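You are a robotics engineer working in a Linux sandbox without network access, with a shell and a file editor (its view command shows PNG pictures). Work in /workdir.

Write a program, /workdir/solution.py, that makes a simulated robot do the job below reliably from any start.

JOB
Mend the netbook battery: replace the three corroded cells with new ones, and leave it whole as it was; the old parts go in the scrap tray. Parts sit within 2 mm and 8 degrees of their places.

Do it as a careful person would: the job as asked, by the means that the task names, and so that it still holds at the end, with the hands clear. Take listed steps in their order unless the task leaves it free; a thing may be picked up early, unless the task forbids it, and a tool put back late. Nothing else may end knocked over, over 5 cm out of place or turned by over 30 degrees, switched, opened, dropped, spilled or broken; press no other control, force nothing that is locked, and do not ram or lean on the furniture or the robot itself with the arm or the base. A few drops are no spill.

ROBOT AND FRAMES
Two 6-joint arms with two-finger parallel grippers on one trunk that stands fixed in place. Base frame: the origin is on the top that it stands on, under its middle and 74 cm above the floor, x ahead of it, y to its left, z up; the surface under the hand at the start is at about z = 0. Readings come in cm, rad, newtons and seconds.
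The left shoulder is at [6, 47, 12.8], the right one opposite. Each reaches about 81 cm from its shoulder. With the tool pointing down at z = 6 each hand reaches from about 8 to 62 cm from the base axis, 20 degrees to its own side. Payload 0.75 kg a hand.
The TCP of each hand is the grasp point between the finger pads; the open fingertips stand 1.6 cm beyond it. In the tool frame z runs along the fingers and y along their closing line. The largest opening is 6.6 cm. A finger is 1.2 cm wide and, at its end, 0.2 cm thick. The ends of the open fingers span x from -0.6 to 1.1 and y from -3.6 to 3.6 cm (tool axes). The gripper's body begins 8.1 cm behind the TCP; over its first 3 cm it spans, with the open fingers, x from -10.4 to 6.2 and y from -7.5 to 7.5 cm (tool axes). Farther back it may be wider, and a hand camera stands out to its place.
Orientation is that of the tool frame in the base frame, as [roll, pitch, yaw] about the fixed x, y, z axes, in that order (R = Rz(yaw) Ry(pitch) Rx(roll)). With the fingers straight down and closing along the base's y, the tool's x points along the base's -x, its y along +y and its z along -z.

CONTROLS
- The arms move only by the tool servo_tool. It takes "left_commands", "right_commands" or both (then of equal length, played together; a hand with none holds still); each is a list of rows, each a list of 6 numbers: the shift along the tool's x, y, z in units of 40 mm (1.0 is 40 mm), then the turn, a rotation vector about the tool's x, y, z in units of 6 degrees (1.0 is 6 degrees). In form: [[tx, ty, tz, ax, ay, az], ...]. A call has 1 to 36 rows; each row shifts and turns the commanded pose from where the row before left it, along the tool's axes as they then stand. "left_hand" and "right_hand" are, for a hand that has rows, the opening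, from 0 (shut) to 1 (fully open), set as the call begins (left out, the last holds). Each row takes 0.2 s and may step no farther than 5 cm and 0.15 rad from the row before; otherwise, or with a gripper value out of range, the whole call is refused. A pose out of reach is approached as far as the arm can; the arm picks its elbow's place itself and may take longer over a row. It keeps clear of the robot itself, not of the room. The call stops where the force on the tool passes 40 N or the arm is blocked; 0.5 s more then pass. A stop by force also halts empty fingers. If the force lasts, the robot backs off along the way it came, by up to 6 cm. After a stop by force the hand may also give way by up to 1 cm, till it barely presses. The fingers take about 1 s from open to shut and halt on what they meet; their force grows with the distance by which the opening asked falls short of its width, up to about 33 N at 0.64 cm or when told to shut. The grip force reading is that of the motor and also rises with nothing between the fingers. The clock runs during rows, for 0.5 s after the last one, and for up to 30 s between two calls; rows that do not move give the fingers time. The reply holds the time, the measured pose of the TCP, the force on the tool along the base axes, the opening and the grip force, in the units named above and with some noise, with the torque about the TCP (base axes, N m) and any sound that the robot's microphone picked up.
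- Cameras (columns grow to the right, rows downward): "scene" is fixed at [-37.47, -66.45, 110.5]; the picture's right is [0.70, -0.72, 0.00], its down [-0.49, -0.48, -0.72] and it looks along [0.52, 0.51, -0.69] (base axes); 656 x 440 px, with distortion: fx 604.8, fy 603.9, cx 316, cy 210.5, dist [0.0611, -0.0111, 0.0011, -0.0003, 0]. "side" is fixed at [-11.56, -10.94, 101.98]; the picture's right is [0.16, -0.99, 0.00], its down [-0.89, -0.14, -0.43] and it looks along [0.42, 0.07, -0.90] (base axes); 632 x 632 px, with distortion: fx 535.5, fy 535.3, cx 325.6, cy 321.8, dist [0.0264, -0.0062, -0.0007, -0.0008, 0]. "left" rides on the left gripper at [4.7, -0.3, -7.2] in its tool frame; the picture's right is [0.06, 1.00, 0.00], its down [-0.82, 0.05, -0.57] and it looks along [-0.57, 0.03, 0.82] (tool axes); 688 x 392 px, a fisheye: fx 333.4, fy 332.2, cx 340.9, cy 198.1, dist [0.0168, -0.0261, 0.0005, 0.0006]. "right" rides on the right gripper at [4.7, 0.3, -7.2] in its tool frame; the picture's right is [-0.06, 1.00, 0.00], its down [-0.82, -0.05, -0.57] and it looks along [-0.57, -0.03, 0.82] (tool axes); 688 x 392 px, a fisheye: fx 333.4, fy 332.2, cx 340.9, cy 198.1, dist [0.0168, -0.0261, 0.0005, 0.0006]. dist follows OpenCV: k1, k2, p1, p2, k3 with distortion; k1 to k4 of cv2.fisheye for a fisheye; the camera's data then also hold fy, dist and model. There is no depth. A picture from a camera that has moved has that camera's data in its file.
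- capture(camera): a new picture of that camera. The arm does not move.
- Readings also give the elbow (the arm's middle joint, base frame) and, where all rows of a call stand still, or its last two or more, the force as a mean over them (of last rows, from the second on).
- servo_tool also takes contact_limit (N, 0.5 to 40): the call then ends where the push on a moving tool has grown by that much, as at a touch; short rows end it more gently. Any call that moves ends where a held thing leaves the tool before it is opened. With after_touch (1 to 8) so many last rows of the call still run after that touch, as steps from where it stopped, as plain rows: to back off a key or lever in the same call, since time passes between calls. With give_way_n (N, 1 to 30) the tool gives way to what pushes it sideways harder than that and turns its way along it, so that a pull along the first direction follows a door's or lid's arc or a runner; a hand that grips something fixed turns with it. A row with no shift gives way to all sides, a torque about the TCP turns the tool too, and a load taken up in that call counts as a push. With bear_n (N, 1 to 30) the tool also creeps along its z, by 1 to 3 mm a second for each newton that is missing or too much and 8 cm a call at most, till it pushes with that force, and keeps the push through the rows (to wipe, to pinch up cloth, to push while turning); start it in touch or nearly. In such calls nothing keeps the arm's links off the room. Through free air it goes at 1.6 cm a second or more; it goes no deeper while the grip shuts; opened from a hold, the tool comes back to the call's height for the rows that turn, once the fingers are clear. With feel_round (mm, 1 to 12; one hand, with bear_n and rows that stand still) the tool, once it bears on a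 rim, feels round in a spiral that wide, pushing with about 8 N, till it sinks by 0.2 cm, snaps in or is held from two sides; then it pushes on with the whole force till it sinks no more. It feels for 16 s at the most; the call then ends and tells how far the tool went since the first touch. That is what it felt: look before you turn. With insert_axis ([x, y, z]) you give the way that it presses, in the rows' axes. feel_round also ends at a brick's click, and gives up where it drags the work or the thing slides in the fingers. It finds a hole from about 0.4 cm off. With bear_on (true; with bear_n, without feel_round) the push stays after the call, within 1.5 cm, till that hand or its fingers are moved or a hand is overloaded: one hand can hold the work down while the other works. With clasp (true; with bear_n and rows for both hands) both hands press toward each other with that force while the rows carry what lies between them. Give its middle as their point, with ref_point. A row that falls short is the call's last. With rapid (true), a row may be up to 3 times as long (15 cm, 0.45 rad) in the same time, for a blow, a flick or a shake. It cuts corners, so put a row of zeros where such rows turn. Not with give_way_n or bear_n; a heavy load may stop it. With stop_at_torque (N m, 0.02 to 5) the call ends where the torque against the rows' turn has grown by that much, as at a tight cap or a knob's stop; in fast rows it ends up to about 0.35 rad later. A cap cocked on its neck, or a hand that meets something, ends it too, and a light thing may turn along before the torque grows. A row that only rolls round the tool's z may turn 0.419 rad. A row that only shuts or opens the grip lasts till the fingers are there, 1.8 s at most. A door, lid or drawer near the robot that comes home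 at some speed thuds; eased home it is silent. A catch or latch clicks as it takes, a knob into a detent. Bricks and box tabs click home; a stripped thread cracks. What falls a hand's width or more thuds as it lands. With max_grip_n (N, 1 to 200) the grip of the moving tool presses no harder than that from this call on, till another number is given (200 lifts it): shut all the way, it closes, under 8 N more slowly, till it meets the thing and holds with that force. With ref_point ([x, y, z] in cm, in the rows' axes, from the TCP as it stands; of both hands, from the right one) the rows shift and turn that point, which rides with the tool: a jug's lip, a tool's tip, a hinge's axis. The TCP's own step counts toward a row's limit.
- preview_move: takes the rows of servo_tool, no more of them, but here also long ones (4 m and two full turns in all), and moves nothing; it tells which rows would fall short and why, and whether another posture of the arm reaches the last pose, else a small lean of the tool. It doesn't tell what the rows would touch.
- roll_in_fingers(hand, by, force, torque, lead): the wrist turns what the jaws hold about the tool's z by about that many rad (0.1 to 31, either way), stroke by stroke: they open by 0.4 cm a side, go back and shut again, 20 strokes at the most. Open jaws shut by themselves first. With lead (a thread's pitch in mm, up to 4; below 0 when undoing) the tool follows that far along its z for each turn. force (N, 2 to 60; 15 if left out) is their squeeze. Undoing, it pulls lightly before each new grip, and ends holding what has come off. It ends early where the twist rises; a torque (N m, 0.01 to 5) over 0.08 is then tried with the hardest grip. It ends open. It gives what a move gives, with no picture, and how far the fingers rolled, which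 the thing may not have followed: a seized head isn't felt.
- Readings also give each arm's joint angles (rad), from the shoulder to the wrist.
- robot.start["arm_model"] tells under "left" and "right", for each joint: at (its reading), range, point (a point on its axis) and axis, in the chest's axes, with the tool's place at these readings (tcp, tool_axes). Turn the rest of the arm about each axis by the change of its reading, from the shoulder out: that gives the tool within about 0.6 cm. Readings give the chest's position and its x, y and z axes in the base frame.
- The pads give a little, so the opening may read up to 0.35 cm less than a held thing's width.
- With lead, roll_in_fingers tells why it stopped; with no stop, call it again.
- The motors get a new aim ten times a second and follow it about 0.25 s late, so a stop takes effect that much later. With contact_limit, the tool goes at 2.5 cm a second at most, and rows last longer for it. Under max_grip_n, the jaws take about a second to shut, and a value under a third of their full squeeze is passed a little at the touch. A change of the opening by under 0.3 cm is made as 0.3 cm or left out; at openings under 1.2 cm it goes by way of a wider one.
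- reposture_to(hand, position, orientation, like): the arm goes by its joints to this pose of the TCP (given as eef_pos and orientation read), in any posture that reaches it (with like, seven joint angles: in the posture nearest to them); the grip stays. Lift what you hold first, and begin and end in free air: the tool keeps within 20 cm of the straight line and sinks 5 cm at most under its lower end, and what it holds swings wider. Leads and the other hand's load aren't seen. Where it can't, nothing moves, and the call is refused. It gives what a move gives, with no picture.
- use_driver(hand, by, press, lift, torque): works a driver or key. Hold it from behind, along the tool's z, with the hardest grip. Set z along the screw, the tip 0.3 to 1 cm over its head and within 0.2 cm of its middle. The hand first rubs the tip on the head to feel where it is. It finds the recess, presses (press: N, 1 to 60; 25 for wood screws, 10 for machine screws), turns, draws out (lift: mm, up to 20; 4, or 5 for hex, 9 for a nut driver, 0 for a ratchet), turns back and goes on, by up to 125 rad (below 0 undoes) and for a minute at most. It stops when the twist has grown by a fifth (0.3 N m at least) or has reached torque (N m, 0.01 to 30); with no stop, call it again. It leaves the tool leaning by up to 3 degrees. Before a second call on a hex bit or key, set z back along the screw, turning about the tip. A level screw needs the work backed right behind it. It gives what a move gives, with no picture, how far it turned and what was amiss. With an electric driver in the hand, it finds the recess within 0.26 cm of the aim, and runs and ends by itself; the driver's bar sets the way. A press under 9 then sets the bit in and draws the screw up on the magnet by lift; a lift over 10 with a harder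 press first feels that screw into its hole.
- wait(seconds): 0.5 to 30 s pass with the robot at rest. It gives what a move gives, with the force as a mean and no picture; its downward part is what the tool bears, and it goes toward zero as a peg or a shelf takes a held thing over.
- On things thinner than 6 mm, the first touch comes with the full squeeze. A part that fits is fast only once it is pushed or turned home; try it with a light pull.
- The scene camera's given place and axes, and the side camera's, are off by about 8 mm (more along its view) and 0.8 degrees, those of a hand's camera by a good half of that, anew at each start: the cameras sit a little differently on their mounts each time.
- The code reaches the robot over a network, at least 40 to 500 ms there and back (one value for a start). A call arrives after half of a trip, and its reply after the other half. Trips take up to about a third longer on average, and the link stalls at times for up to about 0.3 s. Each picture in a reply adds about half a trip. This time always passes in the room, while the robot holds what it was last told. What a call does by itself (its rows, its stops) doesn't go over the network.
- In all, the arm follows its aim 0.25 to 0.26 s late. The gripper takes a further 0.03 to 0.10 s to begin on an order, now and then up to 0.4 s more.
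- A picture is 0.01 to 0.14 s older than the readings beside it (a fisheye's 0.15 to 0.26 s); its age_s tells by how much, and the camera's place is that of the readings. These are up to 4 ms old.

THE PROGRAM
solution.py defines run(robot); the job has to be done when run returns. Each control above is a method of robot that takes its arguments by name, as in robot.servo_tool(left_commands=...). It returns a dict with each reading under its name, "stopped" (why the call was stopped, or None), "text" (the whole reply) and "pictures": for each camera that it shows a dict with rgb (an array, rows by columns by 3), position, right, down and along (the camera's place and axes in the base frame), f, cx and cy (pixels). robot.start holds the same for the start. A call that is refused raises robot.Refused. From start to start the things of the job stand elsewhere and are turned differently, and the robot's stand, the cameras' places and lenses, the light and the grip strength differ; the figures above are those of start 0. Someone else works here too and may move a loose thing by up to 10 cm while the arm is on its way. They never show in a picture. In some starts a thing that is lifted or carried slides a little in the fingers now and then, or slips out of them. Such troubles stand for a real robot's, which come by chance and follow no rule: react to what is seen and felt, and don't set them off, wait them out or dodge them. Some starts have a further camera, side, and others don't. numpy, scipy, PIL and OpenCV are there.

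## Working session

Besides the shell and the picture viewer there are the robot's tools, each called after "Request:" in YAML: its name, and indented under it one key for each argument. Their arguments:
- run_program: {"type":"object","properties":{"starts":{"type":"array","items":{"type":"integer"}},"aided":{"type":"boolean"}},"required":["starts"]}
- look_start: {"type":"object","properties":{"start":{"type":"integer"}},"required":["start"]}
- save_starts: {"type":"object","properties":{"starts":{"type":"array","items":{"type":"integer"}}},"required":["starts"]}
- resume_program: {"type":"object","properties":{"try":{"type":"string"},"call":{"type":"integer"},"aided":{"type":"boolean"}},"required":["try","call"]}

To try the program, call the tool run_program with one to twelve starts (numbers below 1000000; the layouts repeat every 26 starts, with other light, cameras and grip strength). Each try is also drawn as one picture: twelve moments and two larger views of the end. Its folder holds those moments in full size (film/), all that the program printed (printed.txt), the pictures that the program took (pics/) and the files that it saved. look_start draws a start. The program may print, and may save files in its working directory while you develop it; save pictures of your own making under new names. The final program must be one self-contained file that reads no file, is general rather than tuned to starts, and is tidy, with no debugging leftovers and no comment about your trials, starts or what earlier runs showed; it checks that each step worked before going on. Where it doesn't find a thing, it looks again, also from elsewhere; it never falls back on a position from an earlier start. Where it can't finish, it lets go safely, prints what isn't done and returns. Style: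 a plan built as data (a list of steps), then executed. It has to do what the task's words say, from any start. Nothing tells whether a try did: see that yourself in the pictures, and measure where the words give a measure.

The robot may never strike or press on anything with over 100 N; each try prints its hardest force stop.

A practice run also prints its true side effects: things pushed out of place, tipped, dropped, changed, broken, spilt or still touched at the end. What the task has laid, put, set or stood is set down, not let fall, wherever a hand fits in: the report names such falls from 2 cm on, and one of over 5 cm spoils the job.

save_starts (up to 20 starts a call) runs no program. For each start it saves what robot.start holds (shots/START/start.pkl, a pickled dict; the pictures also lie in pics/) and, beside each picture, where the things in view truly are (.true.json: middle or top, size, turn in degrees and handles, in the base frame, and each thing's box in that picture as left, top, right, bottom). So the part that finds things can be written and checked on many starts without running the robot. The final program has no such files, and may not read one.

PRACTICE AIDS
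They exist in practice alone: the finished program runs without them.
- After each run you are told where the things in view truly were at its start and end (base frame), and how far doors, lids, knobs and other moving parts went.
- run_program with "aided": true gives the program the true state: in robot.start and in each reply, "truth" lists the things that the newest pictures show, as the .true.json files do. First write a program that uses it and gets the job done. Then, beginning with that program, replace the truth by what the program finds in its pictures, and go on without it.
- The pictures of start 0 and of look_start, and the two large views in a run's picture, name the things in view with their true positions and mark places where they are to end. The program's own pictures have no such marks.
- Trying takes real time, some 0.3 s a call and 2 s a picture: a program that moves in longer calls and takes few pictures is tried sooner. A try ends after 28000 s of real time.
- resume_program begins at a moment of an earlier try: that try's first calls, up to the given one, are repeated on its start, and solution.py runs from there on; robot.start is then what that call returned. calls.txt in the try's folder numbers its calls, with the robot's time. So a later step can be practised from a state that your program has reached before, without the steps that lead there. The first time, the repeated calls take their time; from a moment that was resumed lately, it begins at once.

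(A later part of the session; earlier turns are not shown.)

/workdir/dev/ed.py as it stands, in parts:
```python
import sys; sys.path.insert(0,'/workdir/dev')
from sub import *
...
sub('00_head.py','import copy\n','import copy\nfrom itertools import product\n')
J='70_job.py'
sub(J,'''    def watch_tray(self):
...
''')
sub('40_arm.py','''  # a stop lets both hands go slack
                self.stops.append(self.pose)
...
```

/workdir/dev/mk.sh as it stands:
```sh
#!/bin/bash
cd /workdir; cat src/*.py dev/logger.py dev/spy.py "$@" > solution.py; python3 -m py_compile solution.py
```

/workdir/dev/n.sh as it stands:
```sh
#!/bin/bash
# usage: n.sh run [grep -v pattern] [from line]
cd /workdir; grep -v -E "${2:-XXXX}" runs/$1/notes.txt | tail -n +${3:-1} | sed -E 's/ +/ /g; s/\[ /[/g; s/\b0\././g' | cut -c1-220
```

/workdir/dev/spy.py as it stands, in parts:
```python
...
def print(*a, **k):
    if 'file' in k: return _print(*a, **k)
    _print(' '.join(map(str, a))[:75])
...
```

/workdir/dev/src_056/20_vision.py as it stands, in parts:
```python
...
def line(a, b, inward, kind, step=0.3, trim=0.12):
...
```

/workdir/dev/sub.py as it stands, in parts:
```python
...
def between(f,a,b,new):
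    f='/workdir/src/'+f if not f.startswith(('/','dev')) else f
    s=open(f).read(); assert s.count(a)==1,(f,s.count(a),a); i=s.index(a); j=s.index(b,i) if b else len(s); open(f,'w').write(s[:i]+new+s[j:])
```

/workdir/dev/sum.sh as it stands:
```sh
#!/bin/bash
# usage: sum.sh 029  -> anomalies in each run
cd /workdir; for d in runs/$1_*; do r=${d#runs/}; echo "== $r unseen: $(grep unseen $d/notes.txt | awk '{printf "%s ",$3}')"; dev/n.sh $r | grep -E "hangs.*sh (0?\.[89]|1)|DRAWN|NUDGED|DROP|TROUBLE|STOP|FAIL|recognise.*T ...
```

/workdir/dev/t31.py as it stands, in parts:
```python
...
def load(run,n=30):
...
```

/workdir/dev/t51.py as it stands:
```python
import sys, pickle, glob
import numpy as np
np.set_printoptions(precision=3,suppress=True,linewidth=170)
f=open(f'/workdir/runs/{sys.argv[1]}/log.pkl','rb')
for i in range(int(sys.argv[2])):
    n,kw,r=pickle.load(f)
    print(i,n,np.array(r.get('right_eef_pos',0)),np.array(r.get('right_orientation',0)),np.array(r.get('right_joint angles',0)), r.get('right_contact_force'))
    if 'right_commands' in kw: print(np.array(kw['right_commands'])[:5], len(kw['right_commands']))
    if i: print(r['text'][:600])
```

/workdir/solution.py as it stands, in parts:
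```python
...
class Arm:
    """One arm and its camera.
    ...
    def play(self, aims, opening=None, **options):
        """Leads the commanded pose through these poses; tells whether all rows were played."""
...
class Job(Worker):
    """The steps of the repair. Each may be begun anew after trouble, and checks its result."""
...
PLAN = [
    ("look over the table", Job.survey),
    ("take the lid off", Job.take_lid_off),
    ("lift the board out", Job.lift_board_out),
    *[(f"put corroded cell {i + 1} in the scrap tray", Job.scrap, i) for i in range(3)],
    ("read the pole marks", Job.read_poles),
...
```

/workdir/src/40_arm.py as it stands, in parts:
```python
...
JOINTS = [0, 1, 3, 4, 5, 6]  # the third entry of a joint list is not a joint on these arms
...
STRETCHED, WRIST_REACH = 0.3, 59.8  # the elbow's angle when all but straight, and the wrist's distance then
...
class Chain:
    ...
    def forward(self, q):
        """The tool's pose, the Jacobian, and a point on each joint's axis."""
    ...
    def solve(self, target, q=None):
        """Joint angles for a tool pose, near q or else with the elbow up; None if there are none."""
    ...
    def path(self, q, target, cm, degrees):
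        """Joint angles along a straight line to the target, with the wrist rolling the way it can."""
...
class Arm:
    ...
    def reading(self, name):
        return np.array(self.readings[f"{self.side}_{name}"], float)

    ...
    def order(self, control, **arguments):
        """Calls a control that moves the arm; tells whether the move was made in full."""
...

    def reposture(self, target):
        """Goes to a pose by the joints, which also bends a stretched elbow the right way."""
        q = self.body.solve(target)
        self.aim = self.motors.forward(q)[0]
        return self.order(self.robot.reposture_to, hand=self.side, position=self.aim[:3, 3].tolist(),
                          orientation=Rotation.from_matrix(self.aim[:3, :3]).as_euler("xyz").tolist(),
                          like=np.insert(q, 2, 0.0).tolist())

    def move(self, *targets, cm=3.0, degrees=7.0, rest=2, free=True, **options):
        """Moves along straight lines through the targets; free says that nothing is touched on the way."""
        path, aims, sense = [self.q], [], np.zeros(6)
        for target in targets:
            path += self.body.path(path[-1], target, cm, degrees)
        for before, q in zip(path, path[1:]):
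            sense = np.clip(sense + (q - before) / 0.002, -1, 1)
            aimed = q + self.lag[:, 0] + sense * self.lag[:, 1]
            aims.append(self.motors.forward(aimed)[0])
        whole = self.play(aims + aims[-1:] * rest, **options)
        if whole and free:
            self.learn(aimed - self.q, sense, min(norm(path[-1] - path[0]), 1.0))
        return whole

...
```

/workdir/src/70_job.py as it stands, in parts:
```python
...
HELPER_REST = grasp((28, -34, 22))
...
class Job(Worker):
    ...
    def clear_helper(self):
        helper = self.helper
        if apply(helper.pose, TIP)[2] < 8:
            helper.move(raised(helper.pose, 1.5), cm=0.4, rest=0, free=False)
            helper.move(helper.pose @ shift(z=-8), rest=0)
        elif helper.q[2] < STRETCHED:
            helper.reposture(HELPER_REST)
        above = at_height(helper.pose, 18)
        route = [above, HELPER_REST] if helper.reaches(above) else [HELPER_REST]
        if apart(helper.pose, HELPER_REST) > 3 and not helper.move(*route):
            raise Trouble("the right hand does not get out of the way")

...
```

Request:
run_program:
  starts: [249,613,591]
  aided: true

```text
start 249: the program ran to its end; ended at 6 s after 3 calls; force stops 0; side effects: none; picture: runs/062_start249/film.png
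truly, at the start (base frame, cm): green cell middle [18.5, 8.5, 0.9], turned -12.0 degrees; green cell middle [26.7, 33.0, 0.9], turned -10.0 degrees; green cell middle [18.5, 32.3, 0.9], turned -161.0 degrees; battery lid middle [30.6, 18.0, 2.2], turned -90.0 degrees; scrap tray top [19.2, -1.9, 0.4], turned -84.0 degrees; scrap tray middle [19.2, -1.9, 1.2], turned -84.0 degrees; cell rest middle [31.6, 41.3, 0.7], turned -112.0 degrees; battery case middle [30.6, 18.0, 1.4], turned -90.0 degrees; battery leaflet middle [56.2, 27.8, 13.3], turned -95.0 degrees
truly, at the end (base frame, cm): green cell middle [18.5, 8.5, 0.9], turned -12.0 degrees; green cell middle [26.7, 33.0, 0.9], turned -10.0 degrees; green cell middle [18.5, 32.3, 0.9], turned -161.0 degrees; battery lid middle [30.6, 18.0, 2.2], turned -90.0 degrees; scrap tray top [19.2, -1.9, 0.4], turned -84.0 degrees; cell rest middle [31.6, 41.3, 0.7], turned -112.0 degrees; battery leaflet middle [56.2, 27.8, 13.3], turned -95.0 degrees; battery case middle [30.6, 18.0, 1.4], turned -90.0 degrees; scrap tray middle [19.2, -1.9, 1.2], turned -84.0 degrees
[1.129 0.96  0.128 0.002 2.097 1.127] [1.129 0.939 0.    0.171 0.002 2.075 1.126]
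True 3.0 [ 28.5  -33.82  23.02] [ 0.529 -0.307  0.     1.885  0.002  1.59   0.527]
True 4.1 [ 28.54 -33.9   22.98] [ 0.525 -0.312  0.     1.89   0.002  1.583  0.524]
True 5.4 [ 28.53 -33.91  22.97] [ 0.525 -0.312  0.     1.892  0.002  1.583  0.524]

start 613: the program ran to its end; ended at 4 s after 3 calls; force stops 0; side effects: none; picture: runs/062_start613/film.png
truly, at the start (base frame, cm): green cell middle [18.5, 8.5, 0.9], turned -12.0 degrees; green cell middle [26.7, 33.0, 0.9], turned -10.0 degrees; green cell middle [18.5, 32.3, 0.9], turned -161.0 degrees; battery lid middle [30.6, 18.0, 2.2], turned -90.0 degrees; scrap tray top [19.2, -1.9, 0.4], turned -84.0 degrees; scrap tray middle [19.2, -1.9, 1.2], turned -84.0 degrees; cell rest middle [31.6, 41.3, 0.7], turned -112.0 degrees; battery case middle [30.6, 18.0, 1.4], turned -90.0 degrees; battery leaflet middle [56.2, 27.8, 13.3], turned -95.0 degrees
truly, at the end (base frame, cm): green cell middle [18.5, 8.5, 0.9], turned -12.0 degrees; green cell middle [26.7, 33.0, 0.9], turned -10.0 degrees; green cell middle [18.5, 32.3, 0.9], turned -161.0 degrees; battery lid middle [30.6, 18.0, 2.2], turned -90.0 degrees; scrap tray top [19.2, -1.9, 0.4], turned -84.0 degrees; cell rest middle [31.6, 41.3, 0.7], turned -112.0 degrees; battery leaflet middle [56.2, 27.8, 13.3], turned -95.0 degrees; battery case middle [30.6, 18.0, 1.4], turned -90.0 degrees; scrap tray middle [19.2, -1.9, 1.2], turned -84.0 degrees
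[1.129 0.838 0.316 0.002 2.001 1.127] [1.129 0.855 0.    0.279 0.002 2.021 1.126]
True 2.7 [ 28.49 -33.86  23.03] [ 0.524 -0.314  0.     1.89   0.005  1.583  0.522]
True 3.5 [ 28.5  -33.91  23.  ] [ 0.524 -0.314  0.     1.892  0.003  1.583  0.522]
True 4.3 [ 28.49 -33.91  22.99] [ 0.524 -0.314  0.     1.892  0.003  1.583  0.522]

start 591: the program ran to its end; ended at 5 s after 3 calls; force stops 0; side effects: none; picture: runs/062_start591/film.png
truly, at the start (base frame, cm): green cell middle [37.3, 42.1, 0.9], turned -106.0 degrees; green cell middle [11.5, 34.3, 0.9], turned -135.0 degrees; green cell middle [34.9, 22.1, 0.9], turned 14.0 degrees; battery lid middle [25.6, 28.0, 2.2], turned -90.0 degrees; scrap tray top [21.4, 2.7, 0.4], turned -59.0 degrees; scrap tray middle [21.4, 2.7, 1.2], turned -59.0 degrees; battery leaflet middle [52.9, 38.2, 13.3], turned -94.0 degrees; cell rest middle [27.6, 51.5, 0.7], turned -90.0 degrees; battery case middle [25.6, 28.0, 1.4], turned -90.0 degrees
truly, at the end (base frame, cm): green cell middle [37.3, 42.1, 0.9], turned -106.0 degrees; green cell middle [11.5, 34.3, 0.9], turned -135.0 degrees; green cell middle [34.9, 22.1, 0.9], turned 14.0 degrees; battery lid middle [25.6, 28.0, 2.2], turned -90.0 degrees; scrap tray top [21.4, 2.7, 0.4], turned -59.0 degrees; battery leaflet middle [52.9, 38.2, 13.3], turned -94.0 degrees; cell rest middle [27.6, 51.5, 0.7], turned -90.0 degrees; battery case middle [25.6, 28.0, 1.4], turned -90.0 degrees; scrap tray middle [21.4, 2.7, 1.2], turned -59.0 degrees
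[1.127 0.816 0.357 0.002 1.984 1.125] [1.127 0.817 0.    0.354 0.002 1.984 1.124]
True 2.6 [ 28.49 -33.88  23.03] [ 0.531 -0.314  0.     1.89  -0.002  1.583  0.527]
True 3.6 [ 28.48 -33.89  23.01] [ 0.531 -0.314  0.     1.892 -0.002  1.583  0.527]
True 4.6 [ 28.47 -33.89  23.  ] [ 0.531 -0.314  0.     1.892 -0.002  1.583  0.527]
```

```bash
cd /workdir; python3 - <<'E'
import sys
sys.path.insert(0,'/workdir/dev'); from sub import *
between('40_arm.py','    def reposture(self, target):','    def move(self, *targets','''    def unstretch(self, target):
        """Goes to this pose by the joints if the elbow is stretched, as it may then bend the wrong way on a line."""
        q = self.body.solve(target)
        for _ in range(4):
            if self.reading("joint angles")[JOINTS][2] < STRETCHED:
                self.aim = self.motors.forward(q)[0]
                self.order(self.robot.reposture_to, hand=self.side, position=self.aim[:3, 3].tolist(),
                           orientation=Rotation.from_matrix(self.aim[:3, :3]).as_euler("xyz").tolist(),
                           like=np.insert(q, 2, 0.0).tolist())

''')
sub('70_job.py','''        elif helper.q[2] < STRETCHED:
            helper.reposture(HELPER_REST)
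''','''        helper.unstretch(HELPER_REST)
''')
E
grep -n "def unstretch" -B4 -A14 src/40_arm.py; awk 'length>120' src/*.py; dev/mk.sh; python3 -c "
print([26*k+l for k in range(30,31) for l in range(26)])"
```

```text
173-            self.aim = aim
174-        return all(self.order(self.robot.servo_tool, **{self.side + "_commands": rows[i:i + 36]}, **options)
175-                   for i in range(0, len(rows), 36))
176-
177:    def unstretch(self, target):
178-        """Goes to this pose by the joints if the elbow is stretched, as it may then bend the wrong way on a line."""
179-        q = self.body.solve(target)
180-        for _ in range(4):
181-            if self.reading("joint angles")[JOINTS][2] < STRETCHED:
182-                self.aim = self.motors.forward(q)[0]
183-                self.order(self.robot.reposture_to, hand=self.side, position=self.aim[:3, 3].tolist(),
184-                           orientation=Rotation.from_matrix(self.aim[:3, :3]).as_euler("xyz").tolist(),
185-                           like=np.insert(q, 2, 0.0).tolist())
186-
187-    def move(self, *targets, cm=3.0, degrees=7.0, rest=2, free=True, **options):
188-        """Moves along straight lines through the targets; free says that nothing is touched on the way."""
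189-        path, aims, sense = [self.q], [], np.zeros(6)
190-        for target in targets:
191-            path += self.body.path(path[-1], target, cm, degrees)
[780, 781, 782, 783, 784, 785, 786, 787, 788, 789, 790, 791, 792, 793, 794, 795, 796, 797, 798, 799, 800, 801, 802, 803, 804, 805]
```

Request:
run_program:
  starts: [249,263,264,265,266,267,268,269,270,271,272,273]

```text
start 249: the program ran to its end; ended at 688 s after 353 calls; force stops 0; side effects: none; picture: runs/063_start249/film.png
truly, at the start (base frame, cm): green cell middle [18.5, 8.5, 0.9], turned -12.0 degrees; green cell middle [26.7, 33.0, 0.9], turned -10.0 degrees; green cell middle [18.5, 32.3, 0.9], turned -161.0 degrees; battery lid middle [30.6, 18.0, 2.2], turned -90.0 degrees; scrap tray top [19.2, -1.9, 0.4], turned -84.0 degrees; scrap tray middle [19.2, -1.9, 1.2], turned -84.0 degrees; cell rest middle [31.6, 41.3, 0.7], turned -112.0 degrees; battery case middle [30.6, 18.0, 1.4], turned -90.0 degrees; battery leaflet middle [56.2, 27.8, 13.3], turned -95.0 degrees
truly, at the end (base frame, cm): green cell middle [30.8, 11.2, 1.1], turned -89.0 degrees; green cell middle [30.7, 18.2, 1.2], turned -90.0 degrees; green cell middle [30.6, 25.0, 1.2], turned -89.0 degrees; battery lid middle [30.7, 18.1, 2.2], turned -89.0 degrees; corroded cell middle [19.4, -1.7, 1.3], turned 96.0 degrees; corroded cell middle [22.3, -1.7, 1.3], turned -85.0 degrees; corroded cell middle [16.2, -1.8, 1.3], turned 95.0 degrees; scrap tray top [19.2, -1.8, 0.4], turned -84.0 degrees; cell rest middle [31.6, 41.3, 0.7], turned -112.0 degrees; battery case middle [30.7, 18.1, 1.4], turned -89.0 degrees; battery leaflet middle [56.2, 27.8, 13.3], turned -95.0 degrees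; scrap tray middle [19.2, -1.8, 1.2], turned -84.0 degrees
look over the table: the right hand does not get out of the way
The battery is mended.

start 263: the program ran to its end; ended at 612 s after 360 calls; force stops 0; side effects: none; picture: runs/063_start263/film.png
truly, at the start (base frame, cm): green cell middle [46.9, 29.2, 0.9], turned -38.0 degrees; green cell middle [41.7, 18.3, 0.9], turned 72.0 degrees; green cell middle [45.9, 39.7, 0.9], turned -109.0 degrees; battery lid middle [35.6, 23.0, 2.2], turned -90.0 degrees; scrap tray top [28.4, -4.4, 0.4], turned -110.0 degrees; scrap tray middle [28.4, -4.4, 1.2], turned -110.0 degrees; cell rest middle [37.6, 46.5, 0.7], turned -90.0 degrees; battery case middle [35.6, 23.0, 1.4], turned -90.0 degrees; battery leaflet middle [63.6, 22.0, 13.3], turned -83.0 degrees
truly, at the end (base frame, cm): green cell middle [35.9, 22.3, 1.2], turned -90.0 degrees; green cell middle [35.9, 15.4, 1.2], turned -90.0 degrees; green cell middle [35.8, 29.2, 1.2], turned -90.0 degrees; battery lid middle [35.8, 22.3, 2.2], turned -90.0 degrees; corroded cell middle [29.2, -4.9, 1.3], turned -109.0 degrees; corroded cell middle [31.3, -5.8, 1.3], turned -109.0 degrees; corroded cell middle [25.2, -3.4, 1.3], turned -109.0 degrees; scrap tray top [28.4, -4.5, 0.4], turned -110.0 degrees; battery case middle [35.8, 22.3, 1.4], turned -90.0 degrees; cell rest middle [37.6, 46.5, 0.7], turned -90.0 degrees; scrap tray middle [28.4, -4.5, 1.2], turned -110.0 degrees; battery leaflet middle [63.6, 22.0, 13.3], turned -83.0 degrees
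The battery is mended.

start 264: the program ran to its end; ended at 556 s after 359 calls; force stops 0; side effects: none; picture: runs/063_start264/film.png
truly, at the start (base frame, cm): green cell middle [45.8, 49.2, 0.9], turned -174.0 degrees; green cell middle [40.0, 17.9, 0.9], turned -104.0 degrees; green cell middle [23.1, 29.2, 0.9], turned -69.0 degrees; battery lid middle [30.6, 18.0, 2.2], turned -90.0 degrees; scrap tray top [29.9, -6.2, 0.4], turned -67.0 degrees; scrap tray middle [29.9, -6.2, 1.2], turned -67.0 degrees; battery case middle [30.6, 18.0, 1.4], turned -90.0 degrees; cell rest middle [32.6, 41.5, 0.7], turned -90.0 degrees; battery leaflet middle [57.9, 13.1, 13.3], turned -95.0 degrees
truly, at the end (base frame, cm): green cell middle [30.6, 24.3, 1.2], turned -90.0 degrees; green cell middle [30.5, 10.5, 1.2], turned -90.0 degrees; green cell middle [30.5, 17.4, 1.2], turned -90.0 degrees; battery lid middle [30.6, 17.4, 2.2], turned -90.0 degrees; corroded cell middle [31.2, -5.8, 1.3], turned -66.0 degrees; corroded cell middle [33.3, -4.2, 1.3], turned -57.0 degrees; corroded cell middle [26.6, -7.1, 1.3], turned -77.0 degrees; scrap tray top [30.0, -6.1, 0.4], turned -67.0 degrees; battery case middle [30.6, 17.4, 1.4], turned -90.0 degrees; cell rest middle [32.6, 41.5, 0.7], turned -90.0 degrees; scrap tray middle [30.0, -6.1, 1.2], turned -67.0 degrees; battery leaflet middle [57.9, 13.1, 13.3], turned -95.0 degrees
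The battery is mended.

start 265: the program ran to its end; ended at 585 s after 341 calls; force stops 0; side effects: none; picture: runs/063_start265/film.png
truly, at the start (base frame, cm): green cell middle [37.9, 22.6, 0.9], turned -83.0 degrees; green cell middle [24.4, 5.8, 0.9], turned 118.0 degrees; green cell middle [10.1, 23.6, 0.9], turned 30.0 degrees; battery lid middle [30.6, 18.0, 2.2], turned -90.0 degrees; scrap tray top [29.7, -7.5, 0.4], turned -59.0 degrees; cell rest middle [32.6, 41.5, 0.7], turned -90.0 degrees; battery case middle [30.6, 18.0, 1.4], turned -90.0 degrees
truly, at the end (base frame, cm): green cell middle [30.3, 17.7, 1.2], turned -90.0 degrees; green cell middle [30.4, 10.8, 1.2], turned -90.0 degrees; green cell middle [30.2, 24.6, 1.2], turned -90.0 degrees; battery lid middle [30.3, 17.7, 2.2], turned -90.0 degrees; corroded cell middle [30.4, -7.2, 1.3], turned -59.0 degrees; corroded cell middle [32.9, -5.6, 1.3], turned -59.0 degrees; corroded cell middle [27.1, -9.4, 1.3], turned -59.0 degrees; scrap tray top [29.9, -7.4, 0.4], turned -59.0 degrees; cell rest middle [32.6, 41.5, 0.7], turned -90.0 degrees; battery case middle [30.3, 17.7, 1.4], turned -90.0 degrees; scrap tray middle [29.9, -7.4, 1.2], turned -59.0 degrees; battery leaflet middle [59.8, 8.8, 13.3], turned -89.0 degrees
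The battery is mended.

start 266: the program ran to its end; ended at 566 s after 331 calls; force stops 0; side effects: none; picture: runs/063_start266/film.png
truly, at the start (base frame, cm): green cell middle [38.3, 28.7, 0.9], turned 94.0 degrees; green cell middle [19.1, 25.5, 0.9], turned -96.0 degrees; green cell middle [9.6, 32.4, 0.9], turned -112.0 degrees; battery lid middle [30.6, 18.0, 2.2], turned -90.0 degrees; scrap tray top [19.0, 3.5, 0.4], turned -96.0 degrees; scrap tray middle [19.0, 3.5, 1.2], turned -96.0 degrees; cell rest middle [32.6, 41.5, 0.7], turned -90.0 degrees; battery case middle [30.6, 18.0, 1.4], turned -90.0 degrees; battery leaflet middle [53.1, 6.0, 13.3], turned -85.0 degrees
truly, at the end (base frame, cm): green cell middle [30.9, 17.6, 1.2], turned -90.0 degrees; green cell middle [30.8, 10.7, 1.1], turned -90.0 degrees; green cell middle [30.9, 24.6, 1.2], turned -89.0 degrees; battery lid middle [30.9, 17.6, 2.2], turned -90.0 degrees; corroded cell middle [19.4, 3.5, 1.3], turned -95.0 degrees; corroded cell middle [22.6, 3.3, 1.3], turned 84.0 degrees; corroded cell middle [15.6, 3.9, 1.3], turned 83.0 degrees; scrap tray top [19.0, 3.5, 0.4], turned -96.0 degrees; battery case middle [30.9, 17.6, 1.4], turned -90.0 degrees; cell rest middle [32.6, 41.5, 0.7], turned -90.0 degrees; scrap tray middle [19.0, 3.5, 1.2], turned -96.0 degrees; battery leaflet middle [53.1, 6.0, 13.3], turned -85.0 degrees
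The battery is mended.

start 267: the program ran to its end; ended at 498 s after 357 calls; force stops 0; side effects: none; picture: runs/063_start267/film.png
truly, at the start (base frame, cm): green cell middle [12.5, 25.7, 0.9], turned 161.0 degrees; green cell middle [20.4, 14.0, 0.9], turned -10.0 degrees; green cell middle [38.7, 4.5, 0.9], turned -95.0 degrees; battery lid middle [30.6, 18.0, 2.2], turned -90.0 degrees; scrap tray top [24.7, -6.5, 0.4], turned -108.0 degrees; cell rest middle [32.6, 41.5, 0.7], turned -90.0 degrees; battery case middle [30.6, 18.0, 1.4], turned -90.0 degrees; battery leaflet middle [56.2, 24.0, 13.3], turned -91.0 degrees
truly, at the end (base frame, cm): green cell middle [30.6, 24.4, 1.2], turned -90.0 degrees; green cell middle [30.7, 17.6, 1.2], turned -90.0 degrees; green cell middle [30.8, 10.6, 1.2], turned -90.0 degrees; battery lid middle [30.7, 17.5, 2.2], turned -90.0 degrees; corroded cell middle [25.2, -6.7, 1.3], turned -107.0 degrees; corroded cell middle [27.5, -7.6, 1.3], turned -108.0 degrees; corroded cell middle [21.9, -5.8, 1.3], turned -108.0 degrees; scrap tray top [24.7, -6.5, 0.4], turned -108.0 degrees; cell rest middle [32.6, 41.5, 0.7], turned -90.0 degrees; battery case middle [30.7, 17.5, 1.4], turned -90.0 degrees; battery leaflet middle [56.2, 24.0, 13.3], turned -91.0 degrees; scrap tray middle [24.7, -6.5, 1.2], turned -108.0 degrees
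The battery is mended.

start 268: the program ran to its end; ended at 541 s after 343 calls; force stops 0; side effects: none; picture: runs/063_start268/film.png
truly, at the start (base frame, cm): green cell middle [40.1, 11.7, 0.9], turned -14.0 degrees; green cell middle [41.1, 49.7, 0.9], turned -47.0 degrees; green cell middle [38.5, 35.3, 0.9], turned -62.0 degrees; battery lid middle [30.6, 23.0, 2.2], turned -90.0 degrees; scrap tray top [38.8, -5.0, 0.4], turned -74.0 degrees; cell rest middle [30.2, 49.3, 0.7], turned -87.0 degrees; battery leaflet middle [61.2, 26.7, 13.3], turned -92.0 degrees; battery case middle [30.6, 23.0, 1.4], turned -90.0 degrees
truly, at the end (base frame, cm): green cell middle [30.7, 15.8, 1.2], turned -89.0 degrees; green cell middle [30.4, 29.6, 1.2], turned -89.0 degrees; green cell middle [30.6, 22.7, 1.2], turned -89.0 degrees; battery lid middle [30.6, 22.7, 2.2], turned -89.0 degrees; corroded cell middle [38.5, -5.3, 1.3], turned -74.0 degrees; corroded cell middle [41.7, -4.3, 1.3], turned -73.0 degrees; corroded cell middle [36.3, -5.8, 1.3], turned -74.0 degrees; scrap tray top [38.8, -5.0, 0.4], turned -74.0 degrees; battery case middle [30.6, 22.7, 1.4], turned -89.0 degrees; cell rest middle [30.2, 49.3, 0.7], turned -87.0 degrees; battery leaflet middle [61.2, 26.7, 13.3], turned -92.0 degrees; scrap tray middle [38.8, -5.0, 1.2], turned -74.0 degrees
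The battery is mended.

start 269: the program ran to its end; ended at 453 s after 336 calls; force stops 0; side effects: none; picture: runs/063_start269/film.png
truly, at the start (base frame, cm): green cell middle [37.9, 21.8, 0.9], turned 91.0 degrees; green cell middle [34.0, 53.6, 0.9], turned -45.0 degrees; green cell middle [21.2, 45.8, 0.9], turned -92.0 degrees; battery lid middle [30.6, 18.0, 2.2], turned -90.0 degrees; scrap tray top [31.3, -7.5, 0.4], turned -73.0 degrees; battery case middle [30.6, 18.0, 1.4], turned -90.0 degrees; cell rest middle [32.6, 41.5, 0.7], turned -90.0 degrees; battery leaflet middle [58.2, 9.2, 13.3], turned -95.0 degrees
truly, at the end (base frame, cm): green cell middle [30.4, 10.6, 1.2], turned -90.0 degrees; green cell middle [30.4, 24.5, 1.1], turned -90.0 degrees; green cell middle [30.5, 17.5, 1.2], turned -90.0 degrees; battery lid middle [30.5, 17.5, 2.2], turned -90.0 degrees; corroded cell middle [31.8, -7.5, 1.3], turned -73.0 degrees; corroded cell middle [28.1, -8.2, 1.3], turned -84.0 degrees; corroded cell middle [34.9, -6.5, 1.3], turned -73.0 degrees; scrap tray top [31.3, -7.5, 0.4], turned -73.0 degrees; cell rest middle [32.6, 41.5, 0.7], turned -90.0 degrees; battery case middle [30.5, 17.5, 1.4], turned -90.0 degrees; scrap tray middle [31.3, -7.5, 1.2], turned -73.0 degrees; battery leaflet middle [58.2, 9.2, 13.3], turned -95.0 degrees
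The battery is mended.

start 270: the program ran to its end; ended at 468 s after 334 calls; force stops 0; side effects: none; picture: runs/063_start270/film.png
truly, at the start (base frame, cm): green cell middle [49.5, 22.7, 0.9], turned -99.0 degrees; green cell middle [46.9, 33.1, 0.9], turned 164.0 degrees; green cell middle [42.6, 49.9, 0.9], turned -22.0 degrees; battery lid middle [35.6, 18.0, 2.2], turned -90.0 degrees; scrap tray top [41.3, -8.9, 0.4], turned -96.0 degrees; cell rest middle [37.6, 41.5, 0.7], turned -90.0 degrees; battery case middle [35.6, 18.0, 1.4], turned -90.0 degrees; scrap tray middle [41.3, -8.9, 1.2], turned -96.0 degrees
truly, at the end (base frame, cm): green cell middle [36.2, 11.0, 1.2], turned -89.0 degrees; green cell middle [36.1, 17.8, 1.2], turned -89.0 degrees; green cell middle [36.0, 24.7, 1.2], turned -89.0 degrees; battery lid middle [36.1, 17.8, 2.2], turned -89.0 degrees; corroded cell middle [46.2, -10.8, 1.3], turned -96.0 degrees; corroded cell middle [41.8, -8.5, 1.3], turned -98.0 degrees; corroded cell middle [38.5, -8.0, 1.3], turned -76.0 degrees; scrap tray top [41.5, -9.0, 0.4], turned -96.0 degrees; cell rest middle [37.6, 41.5, 0.7], turned -90.0 degrees; battery case middle [36.1, 17.8, 1.4], turned -89.0 degrees; scrap tray middle [41.5, -9.0, 1.2], turned -96.0 degrees; battery leaflet middle [65.0, 15.8, 13.3], turned -96.0 degrees
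The battery is mended.

start 271: the program ran to its end; ended at 482 s after 355 calls; force stops 0; side effects: none; picture: runs/063_start271/film.png
truly, at the start (base frame, cm): green cell middle [46.9, 15.6, 0.9], turned -61.0 degrees; green cell middle [22.9, 22.3, 0.9], turned 57.0 degrees; green cell middle [58.6, 43.3, 0.9], turned -10.0 degrees; battery lid middle [35.6, 18.0, 2.2], turned -90.0 degrees; scrap tray top [31.8, -7.3, 0.4], turned -114.0 degrees; cell rest middle [37.6, 41.5, 0.7], turned -90.0 degrees; battery case middle [35.6, 18.0, 1.4], turned -90.0 degrees; scrap tray middle [31.8, -7.3, 1.2], turned -114.0 degrees
truly, at the end (base frame, cm): green cell middle [35.5, 10.6, 1.2], turned -90.0 degrees; green cell middle [35.5, 17.5, 1.2], turned -90.0 degrees; green cell middle [35.5, 24.4, 1.2], turned -90.0 degrees; battery lid middle [35.5, 17.5, 2.2], turned -90.0 degrees; corroded cell middle [32.2, -7.6, 1.3], turned -113.0 degrees; corroded cell middle [34.9, -7.8, 1.3], turned -114.0 degrees; corroded cell middle [28.8, -6.0, 1.3], turned -116.0 degrees; scrap tray top [31.8, -7.3, 0.4], turned -114.0 degrees; cell rest middle [37.6, 41.5, 0.7], turned -90.0 degrees; battery case middle [35.5, 17.5, 1.4], turned -90.0 degrees; scrap tray middle [31.8, -7.3, 1.2], turned -114.0 degrees; battery leaflet middle [64.3, 12.0, 13.3], turned -98.0 degrees
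The battery is mended.

start 272: the program ran to its end; ended at 499 s after 342 calls; force stops 0; side effects: none; picture: runs/063_start272/film.png
truly, at the start (base frame, cm): green cell middle [44.4, 34.6, 0.9], turned -117.0 degrees; green cell middle [43.5, 15.3, 0.9], turned 133.0 degrees; green cell middle [39.5, 49.8, 0.9], turned -175.0 degrees; battery lid middle [30.6, 18.0, 2.2], turned -90.0 degrees; scrap tray top [32.2, -8.3, 0.4], turned -115.0 degrees; scrap tray middle [32.2, -8.3, 1.2], turned -115.0 degrees; cell rest middle [32.6, 41.5, 0.7], turned -90.0 degrees; battery case middle [30.6, 18.0, 1.4], turned -90.0 degrees; battery leaflet middle [60.0, 11.1, 13.3], turned -95.0 degrees
truly, at the end (base frame, cm): green cell middle [30.6, 18.0, 1.2], turned -88.0 degrees; green cell middle [30.9, 11.1, 1.2], turned -88.0 degrees; green cell middle [30.5, 24.9, 1.2], turned -88.0 degrees; battery lid middle [30.7, 18.0, 2.2], turned -88.0 degrees; corroded cell middle [32.3, -9.3, 1.3], turned -109.0 degrees; corroded cell middle [35.3, -9.0, 1.3], turned -114.0 degrees; corroded cell middle [27.8, -6.3, 1.3], turned -115.0 degrees; scrap tray top [32.2, -8.3, 0.4], turned -115.0 degrees; battery case middle [30.7, 18.0, 1.4], turned -88.0 degrees; cell rest middle [32.6, 41.5, 0.7], turned -90.0 degrees; scrap tray middle [32.2, -8.3, 1.2], turned -115.0 degrees; battery leaflet middle [60.0, 11.1, 13.3], turned -95.0 degrees
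The battery is mended.

start 273: the program ran to its end; ended at 480 s after 345 calls; force stops 0; side effects: none; picture: runs/063_start273/film.png
truly, at the start (base frame, cm): green cell middle [22.1, 45.5, 0.9], turned 42.0 degrees; green cell middle [21.8, 29.6, 0.9], turned -31.0 degrees; green cell middle [50.0, 34.1, 0.9], turned -162.0 degrees; battery lid middle [30.6, 18.0, 2.2], turned -90.0 degrees; scrap tray top [21.9, -6.6, 0.4], turned -101.0 degrees; cell rest middle [32.6, 41.5, 0.7], turned -90.0 degrees; battery case middle [30.6, 18.0, 1.4], turned -90.0 degrees; battery leaflet middle [56.0, 6.8, 13.3], turned -104.0 degrees
truly, at the end (base frame, cm): green cell middle [30.8, 24.5, 1.2], turned -90.0 degrees; green cell middle [30.7, 10.8, 1.2], turned -90.0 degrees; green cell middle [30.7, 17.6, 1.2], turned -90.0 degrees; battery lid middle [30.7, 17.6, 2.2], turned -90.0 degrees; corroded cell middle [21.8, -6.7, 1.3], turned -100.0 degrees; corroded cell middle [24.7, -7.2, 1.3], turned -101.0 degrees; corroded cell middle [18.9, -6.1, 1.3], turned -101.0 degrees; scrap tray top [21.9, -6.6, 0.4], turned -101.0 degrees; battery case middle [30.7, 17.6, 1.4], turned -90.0 degrees; cell rest middle [32.6, 41.5, 0.7], turned -90.0 degrees; scrap tray middle [21.9, -6.6, 1.2], turned -101.0 degrees; battery leaflet middle [56.0, 6.8, 13.3], turned -104.0 degrees
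The battery is mended.
```

```bash
cd /workdir; python3 dev/t51.py 063_start249 10 | grep "^[0-9]" | cut -c1-170; head -5 runs/063_start249/notes.txt | cut -c1-200; dev/sum.sh 063 | cut -c1-130
```

```text
0 start [28.93  1.56 19.13] [-3.103 -0.019 -3.14 ] [1.129 0.939 0.    0.171 0.002 2.075 1.126] [-1.2, -2.0, -2.5]
1 reposture_to [38.47 -7.57 25.36] [3.131 0.007 3.138] [0.881 0.892 0.    0.021 0.002 2.217 0.885] [-8.8, -12.2, -15.7]
2 reposture_to [38.47 -7.57 25.39] [3.131 0.007 3.138] [0.881 0.892 0.    0.021 0.002 2.217 0.885] [-8.9, -10.5, -15.1]
3 reposture_to [38.46 -7.57 25.41] [3.131 0.007 3.138] [0.881 0.892 0.    0.021 0.002 2.217 0.885] [-9.0, -9.9, -14.9]
4 reposture_to [38.44 -7.58 25.43] [3.131 0.007 3.138] [0.881 0.89  0.    0.023 0.002 2.217 0.885] [-7.3, -9.4, -14.2]
5 servo_tool [ 46.44 -15.9   25.57] [3.129 0.01  3.14 ] [0.654 0.888 0.    0.021 0.005 2.217 0.658] [-6.6, -4.6, -5.7]
6 reposture_to [ 28.15 -34.04  22.49] [-3.124 -0.031 -3.14 ] [ 0.529 -0.312  0.     1.908  0.002  1.585  0.525] [1.3, 1.2, -2.6]
7 servo_tool [ 28.28 -33.99  22.66] [-3.128 -0.026 -3.14 ] [ 0.529 -0.314  0.     1.902  0.002  1.583  0.525] [1.1, 1.2, -2.4]
8 capture 0 0 0 None
9 servo_tool [ 28.29 -34.    22.72] [-3.127 -0.024 -3.14 ] [ 0.529 -0.314  0.     1.901  0.002  1.583  0.525] [1.2, 1.2, -2.1]
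[0] STEP look over the table t 0
[5]    STOP right stopped in row 19 (right hand): the arm was blocked; the commanded pose is now the measured one []
[5] TROUBLE the right hand does not get out of the way ['survey:1518', 'clear_helper:1501']
[5] RECOVER
[6] STEP look over the table t 15
== 063_start249 unseen: 0.06 0.01 -0.12 -0.14 
[5] STOP right stopped in row 19 (right hand): the arm was blocked; the commanded pose is now the measured one []
[5] TROUBLE the right hand does not get out of the way ['survey:1518', 'clear_helper:1501']
== 063_start263 unseen: 0.06 0.10 0.09 0.06 
== 063_start264 unseen: -0.03 -0.03 -0.17 -0.17 
[294] lower False (30.93 17.95 2.13 y-89.5) [.16 .18 .7 .37]
== 063_start265 unseen: -0.08 -0.01 0.01 0.04 
== 063_start266 unseen: -0.10 -0.11 -0.25 -0.15 
== 063_start267 unseen: 0.02 0.07 -0.04 -0.03 
[176] refit new cell FAIL (39.32 4.45 .87 y-95.0) sh .00 iv 1.00 n 0
[180] recognise new cell True (36.97 -4.21 .87 y-95.7)
== 063_start268 unseen: 0.01 0.08 -0.14 -0.14 
== 063_start269 unseen: -0.07 -0.11 -0.12 -0.12 
== 063_start270 unseen: -0.04 -0.04 -0.21 -0.23 
== 063_start271 unseen: -0.04 -0.08 -0.07 -0.09 
[174] refit new cell FAIL (46.49 14.88 .88 y-61.7) sh .00 iv 1.00 n 0
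[178] recognise new cell True (47.68 6.98 .87 y-67.6)
== 063_start272 unseen: -0.11 -0.18 -0.21 -0.18 
== 063_start273 unseen: -0.02 -0.08 -0.20 -0.20 
```

```bash
cd /workdir; cat src/*.py > solution.py; cat >> solution.py <<'E'


def run(robot):
    job = Job(robot)
    h = job.helper
    np.set_printoptions(precision=3, suppress=True)
    q = h.body.solve(HELPER_REST)
    start = h.read_pose
    def show(t, ok):
        print(t, ok, h.readings["clock"], h.reading("eef_pos"), h.reading("joint angles")[[0, 1, 3, 5]], h.readings["stopped"])
    def rep():
        h.aim = h.motors.forward(q)[0]
        return h.order(robot.reposture_to, hand="right", position=h.aim[:3, 3].tolist(), orientation=Rotation.from_matrix(h.aim[:3, :3]).as_euler("xyz").tolist(), like=np.insert(q, 2, 0.0).tolist())
    robot.wait(seconds=0.5)
    for i in range(5):
        show("rep", rep())
        if h.reading("joint angles")[3] > 0.3:
            break
        show("back", h.play([h.read_pose]))
E
```

```text
(no output)
```

Request:
run_program:
  starts: [249,249,249]
  aided: true

```text
start 249: the program ran to its end; ended at 5 s after 2 calls; force stops 0; side effects: none; picture: runs/064_start249/film.png
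truly, at the start (base frame, cm): green cell middle [18.5, 8.5, 0.9], turned -12.0 degrees; green cell middle [26.7, 33.0, 0.9], turned -10.0 degrees; green cell middle [18.5, 32.3, 0.9], turned -161.0 degrees; battery lid middle [30.6, 18.0, 2.2], turned -90.0 degrees; scrap tray top [19.2, -1.9, 0.4], turned -84.0 degrees; scrap tray middle [19.2, -1.9, 1.2], turned -84.0 degrees; cell rest middle [31.6, 41.3, 0.7], turned -112.0 degrees; battery case middle [30.6, 18.0, 1.4], turned -90.0 degrees; battery leaflet middle [56.2, 27.8, 13.3], turned -95.0 degrees
truly, at the end (base frame, cm): green cell middle [18.5, 8.5, 0.9], turned -12.0 degrees; green cell middle [26.7, 33.0, 0.9], turned -10.0 degrees; green cell middle [18.5, 32.3, 0.9], turned -161.0 degrees; battery lid middle [30.6, 18.0, 2.2], turned -90.0 degrees; scrap tray top [19.2, -1.9, 0.4], turned -84.0 degrees; cell rest middle [31.6, 41.3, 0.7], turned -112.0 degrees; battery leaflet middle [56.2, 27.8, 13.3], turned -95.0 degrees; battery case middle [30.6, 18.0, 1.4], turned -90.0 degrees; scrap tray middle [19.2, -1.9, 1.2], turned -84.0 degrees
rep True 4.4 [ 28.54 -33.91  23.03] [ 0.524 -0.311  1.887  1.587] None
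```

Request:
run_program:
  starts: [249]

```text
start 249: the program ran to its end; ended at 5 s after 2 calls; force stops 0; side effects: none; picture: runs/065_start249/film.png
truly, at the start (base frame, cm): green cell middle [18.5, 8.5, 0.9], turned -12.0 degrees; green cell middle [26.7, 33.0, 0.9], turned -10.0 degrees; green cell middle [18.5, 32.3, 0.9], turned -161.0 degrees; battery lid middle [30.6, 18.0, 2.2], turned -90.0 degrees; scrap tray top [19.2, -1.9, 0.4], turned -84.0 degrees; scrap tray middle [19.2, -1.9, 1.2], turned -84.0 degrees; cell rest middle [31.6, 41.3, 0.7], turned -112.0 degrees; battery case middle [30.6, 18.0, 1.4], turned -90.0 degrees; battery leaflet middle [56.2, 27.8, 13.3], turned -95.0 degrees
truly, at the end (base frame, cm): green cell middle [18.5, 8.5, 0.9], turned -12.0 degrees; green cell middle [26.7, 33.0, 0.9], turned -10.0 degrees; green cell middle [18.5, 32.3, 0.9], turned -161.0 degrees; battery lid middle [30.6, 18.0, 2.2], turned -90.0 degrees; scrap tray top [19.2, -1.9, 0.4], turned -84.0 degrees; cell rest middle [31.6, 41.3, 0.7], turned -112.0 degrees; battery leaflet middle [56.2, 27.8, 13.3], turned -95.0 degrees; battery case middle [30.6, 18.0, 1.4], turned -90.0 degrees; scrap tray middle [19.2, -1.9, 1.2], turned -84.0 degrees
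rep True 4.4 [ 28.54 -33.91  23.03] [ 0.524 -0.311  1.887  1.587] None
```

```bash
cd /workdir; python3 - <<'E'
import sys
sys.path.insert(0,'/workdir/dev'); from sub import *
sub('40_arm.py','''        for _ in range(4):
            if self.reading("joint angles")[JOINTS][2] < STRETCHED:
''','''        for tried in range(4):
            if self.reading("joint angles")[JOINTS][2] < STRETCHED:
                self.play([self.read_pose] if tried else [])
''')
E
dev/mk.sh; cat >> solution.py <<'E'

PLAN[:] = [("x", Job.clear_helper)]
E
```

```text
(no output)
```

Request:
run_program:
  starts: [249]

```text
start 249: the program ran to its end; ended at 3 s after 1 calls; force stops 0; side effects: none; picture: runs/066_start249/film.png
truly, at the start (base frame, cm): green cell middle [18.5, 8.5, 0.9], turned -12.0 degrees; green cell middle [26.7, 33.0, 0.9], turned -10.0 degrees; green cell middle [18.5, 32.3, 0.9], turned -161.0 degrees; battery lid middle [30.6, 18.0, 2.2], turned -90.0 degrees; scrap tray top [19.2, -1.9, 0.4], turned -84.0 degrees; scrap tray middle [19.2, -1.9, 1.2], turned -84.0 degrees; cell rest middle [31.6, 41.3, 0.7], turned -112.0 degrees; battery case middle [30.6, 18.0, 1.4], turned -90.0 degrees; battery leaflet middle [56.2, 27.8, 13.3], turned -95.0 degrees
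truly, at the end (base frame, cm): green cell middle [18.5, 8.5, 0.9], turned -12.0 degrees; green cell middle [26.7, 33.0, 0.9], turned -10.0 degrees; green cell middle [18.5, 32.3, 0.9], turned -161.0 degrees; battery lid middle [30.6, 18.0, 2.2], turned -90.0 degrees; scrap tray top [19.2, -1.9, 0.4], turned -84.0 degrees; cell rest middle [31.6, 41.3, 0.7], turned -112.0 degrees; battery leaflet middle [56.2, 27.8, 13.3], turned -95.0 degrees; battery case middle [30.6, 18.0, 1.4], turned -90.0 degrees; scrap tray middle [19.2, -1.9, 1.2], turned -84.0 degrees
The battery is mended.
```

```bash
cd /workdir; python3 dev/t51.py 066_start249 10 2>/dev/null | grep "^[0-9]\|reach" | cut -c1-170; cat runs/066_start249/calls.txt
```

```text
0 start [28.93  1.56 19.13] [-3.103 -0.019 -3.14 ] [1.129 0.939 0.    0.171 0.002 2.075 1.126] [-1.2, -2.0, -2.5]
1 reposture_to [ 28.51 -33.8   22.97] [-3.129 -0.021 -3.14 ] [ 0.531 -0.309  0.     1.888  0.     1.587  0.527] [7.6, 4.1, 4.5]
1 3.0 s reposture_to
```

```bash
cd /workdir; cat src/*.py > solution.py; cat >> solution.py <<'E'


def run(robot):
    import pickle
    st = pickle.load(open('/workdir/shots/249/start.pkl', 'rb')) if 'arm_model' not in robot.start else {}
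    st.update({k: v for k, v in robot.start.items() if k != 'pictures' or not st})
    readings = dict(st)
    h = Arm(robot, readings, [], "right"); h.other = Arm(robot, readings, [], "left")
    np.set_printoptions(precision=3, suppress=True)
    q = h.body.solve(HELPER_REST)
    def show(t, ok):
        print(t, ok, h.readings["clock"], h.reading("eef_pos"), h.reading("joint angles")[[0, 1, 3, 5]], h.readings["stopped"])
    def rep(q):
        h.aim = h.motors.forward(q)[0]
        return h.order(robot.reposture_to, hand="right", position=h.aim[:3, 3].tolist(), orientation=Rotation.from_matrix(h.aim[:3, :3]).as_euler("xyz").tolist(), like=np.insert(q, 2, 0.0).tolist())
    for e in (None, 0.06, 0.1, 0.13, 0.15, 0.17, 0.19):
        if e:
            try:
                show("SET", rep(np.array([1.129, 0.939 + (0.171 - e) / 2, e, 0, 2.075 + (0.171 - e) / 2, 1.126])))
            except Trouble as t:
                print(str(t)[:150])
                continue
        for i in range(4):
            show("rep", rep(q))
            if h.reading("joint angles")[3] > 0.3:
                break
            show("back", h.play([h.read_pose]))
E
```

```text
(no output)
```

Request:
resume_program:
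  try: "063_start249"
  call: 1

```text
start 249: the program crashed; ended at 3 s after 0 calls; force stops 0; side effects: none; picture: runs/067_start249/film.png
truly, at the start (base frame, cm): green cell middle [18.5, 8.5, 0.9], turned -12.0 degrees; green cell middle [26.7, 33.0, 0.9], turned -10.0 degrees; green cell middle [18.5, 32.3, 0.9], turned -161.0 degrees; battery lid middle [30.6, 18.0, 2.2], turned -90.0 degrees; scrap tray top [19.2, -1.9, 0.4], turned -84.0 degrees; scrap tray middle [19.2, -1.9, 1.2], turned -84.0 degrees; cell rest middle [31.6, 41.3, 0.7], turned -112.0 degrees; battery case middle [30.6, 18.0, 1.4], turned -90.0 degrees; battery leaflet middle [56.2, 27.8, 13.3], turned -95.0 degrees
truly, at the end (base frame, cm): green cell middle [18.5, 8.5, 0.9], turned -12.0 degrees; green cell middle [26.7, 33.0, 0.9], turned -10.0 degrees; green cell middle [18.5, 32.3, 0.9], turned -161.0 degrees; battery lid middle [30.6, 18.0, 2.2], turned -90.0 degrees; scrap tray top [19.2, -1.9, 0.4], turned -84.0 degrees; cell rest middle [31.6, 41.3, 0.7], turned -112.0 degrees; scrap tray middle [19.2, -1.9, 1.2], turned -84.0 degrees; battery leaflet middle [56.2, 27.8, 13.3], turned -95.0 degrees; battery case middle [30.6, 18.0, 1.4], turned -90.0 degrees
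Traceback (most recent call last):
  File "solution.py", line 1867, in run
    h = Arm(robot, readings, [], "right"); h.other = Arm(robot, readings, [], "left")
  File "solution.py", line 608, in __init__
    view = View(readings["pictures"][side])
                ~~~~~~~~~~~~~~~~~~~~^^^^^^
KeyError: 'right'
```

```bash
cd /workdir; python3 - <<'E'
s=open('solution.py').read()
s=s.replace("""pickle.load(open('/workdir/shots/249/start.pkl', 'rb')) if 'arm_model' not in robot.start else {}""","""pickle.load(open('/workdir/shots/249/start.pkl', 'rb'))""")
s=s.replace("""if k != 'pictures' or not st})""","""if k != 'pictures'})""")
s=s.replace("""    for e in (None, 0.06""","""    h.aim = h.motors.forward(q)[0]
    show("start", None)
    show("back", h.play([h.read_pose]))
    for e in (None, 0.06""")
open('solution.py','w').write(s)
E
```

```text
(no output)
```

Request:
resume_program:
  try: "063_start249"
  call: 1

```text
start 249: the program ran to its end; ended at 55 s after 18 calls; force stops 0; side effects: none; picture: runs/068_start249/film.png
truly, at the start (base frame, cm): green cell middle [18.5, 8.5, 0.9], turned -12.0 degrees; green cell middle [26.7, 33.0, 0.9], turned -10.0 degrees; green cell middle [18.5, 32.3, 0.9], turned -161.0 degrees; battery lid middle [30.6, 18.0, 2.2], turned -90.0 degrees; scrap tray top [19.2, -1.9, 0.4], turned -84.0 degrees; scrap tray middle [19.2, -1.9, 1.2], turned -84.0 degrees; cell rest middle [31.6, 41.3, 0.7], turned -112.0 degrees; battery case middle [30.6, 18.0, 1.4], turned -90.0 degrees; battery leaflet middle [56.2, 27.8, 13.3], turned -95.0 degrees
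truly, at the end (base frame, cm): green cell middle [18.5, 8.5, 0.9], turned -12.0 degrees; green cell middle [26.7, 33.0, 0.9], turned -10.0 degrees; green cell middle [18.5, 32.3, 0.9], turned -161.0 degrees; battery lid middle [30.6, 18.0, 2.2], turned -90.0 degrees; scrap tray top [19.2, -1.9, 0.4], turned -84.0 degrees; cell rest middle [31.6, 41.3, 0.7], turned -112.0 degrees; battery leaflet middle [56.2, 27.8, 13.3], turned -95.0 degrees; battery case middle [30.6, 18.0, 1.4], turned -90.0 degrees; scrap tray middle [19.2, -1.9, 1.2], turned -84.0 degrees
start None 3.0 [38.47 -7.57 25.36] [0.881 0.892 0.021 2.217] None
back True 5.4 [38.5  -7.35 24.4 ] [0.883 0.906 0.033 2.213] None
rep True 8.3 [ 41.34 -10.36  26.08] [0.803 0.873 0.031 2.211] None
back True 10.6 [ 41.45 -10.24  25.51] [0.803 0.887 0.026 2.215] None
rep True 13.4 [ 43.14 -12.2   26.1 ] [0.752 0.874 0.026 2.215] None
back True 15.8 [ 43.21 -12.13  25.57] [0.752 0.887 0.023 2.217] None
rep True 18.7 [ 28.26 -34.05  22.54] [ 0.525 -0.311  1.904  1.585] None
SET True 21.6 [28.92  1.39 18.13] [1.127 0.864 0.356 1.986] None
rep True 24.7 [ 28.49 -33.88  22.98] [ 0.527 -0.311  1.89   1.585] None
SET True 27.7 [28.93  1.48 18.13] [1.127 0.876 0.332 1.998] None
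rep True 30.7 [ 28.51 -33.86  23.04] [ 0.527 -0.311  1.888  1.587] None
SET True 33.8 [28.93  1.49 18.09] [1.129 0.878 0.33  1.998] None
rep True 36.8 [ 28.45 -33.81  22.98] [ 0.531 -0.311  1.888  1.587] None
SET True 39.8 [28.99  1.49 18.21] [1.127 0.885 0.312 2.009] None
rep True 42.9 [ 28.45 -33.84  23.06] [ 0.529 -0.314  1.89   1.585] None
SET True 46.0 [28.94  1.55 18.12] [1.129 0.897 0.291 2.018] None
rep True 49.0 [ 28.49 -33.82  23.  ] [ 0.529 -0.312  1.89   1.585] None
SET True 52.1 [29.02  1.51 18.19] [1.127 0.892 0.3   2.012] None
rep True 55.1 [ 28.52 -33.82  22.99] [ 0.531 -0.309  1.888  1.587] None
```

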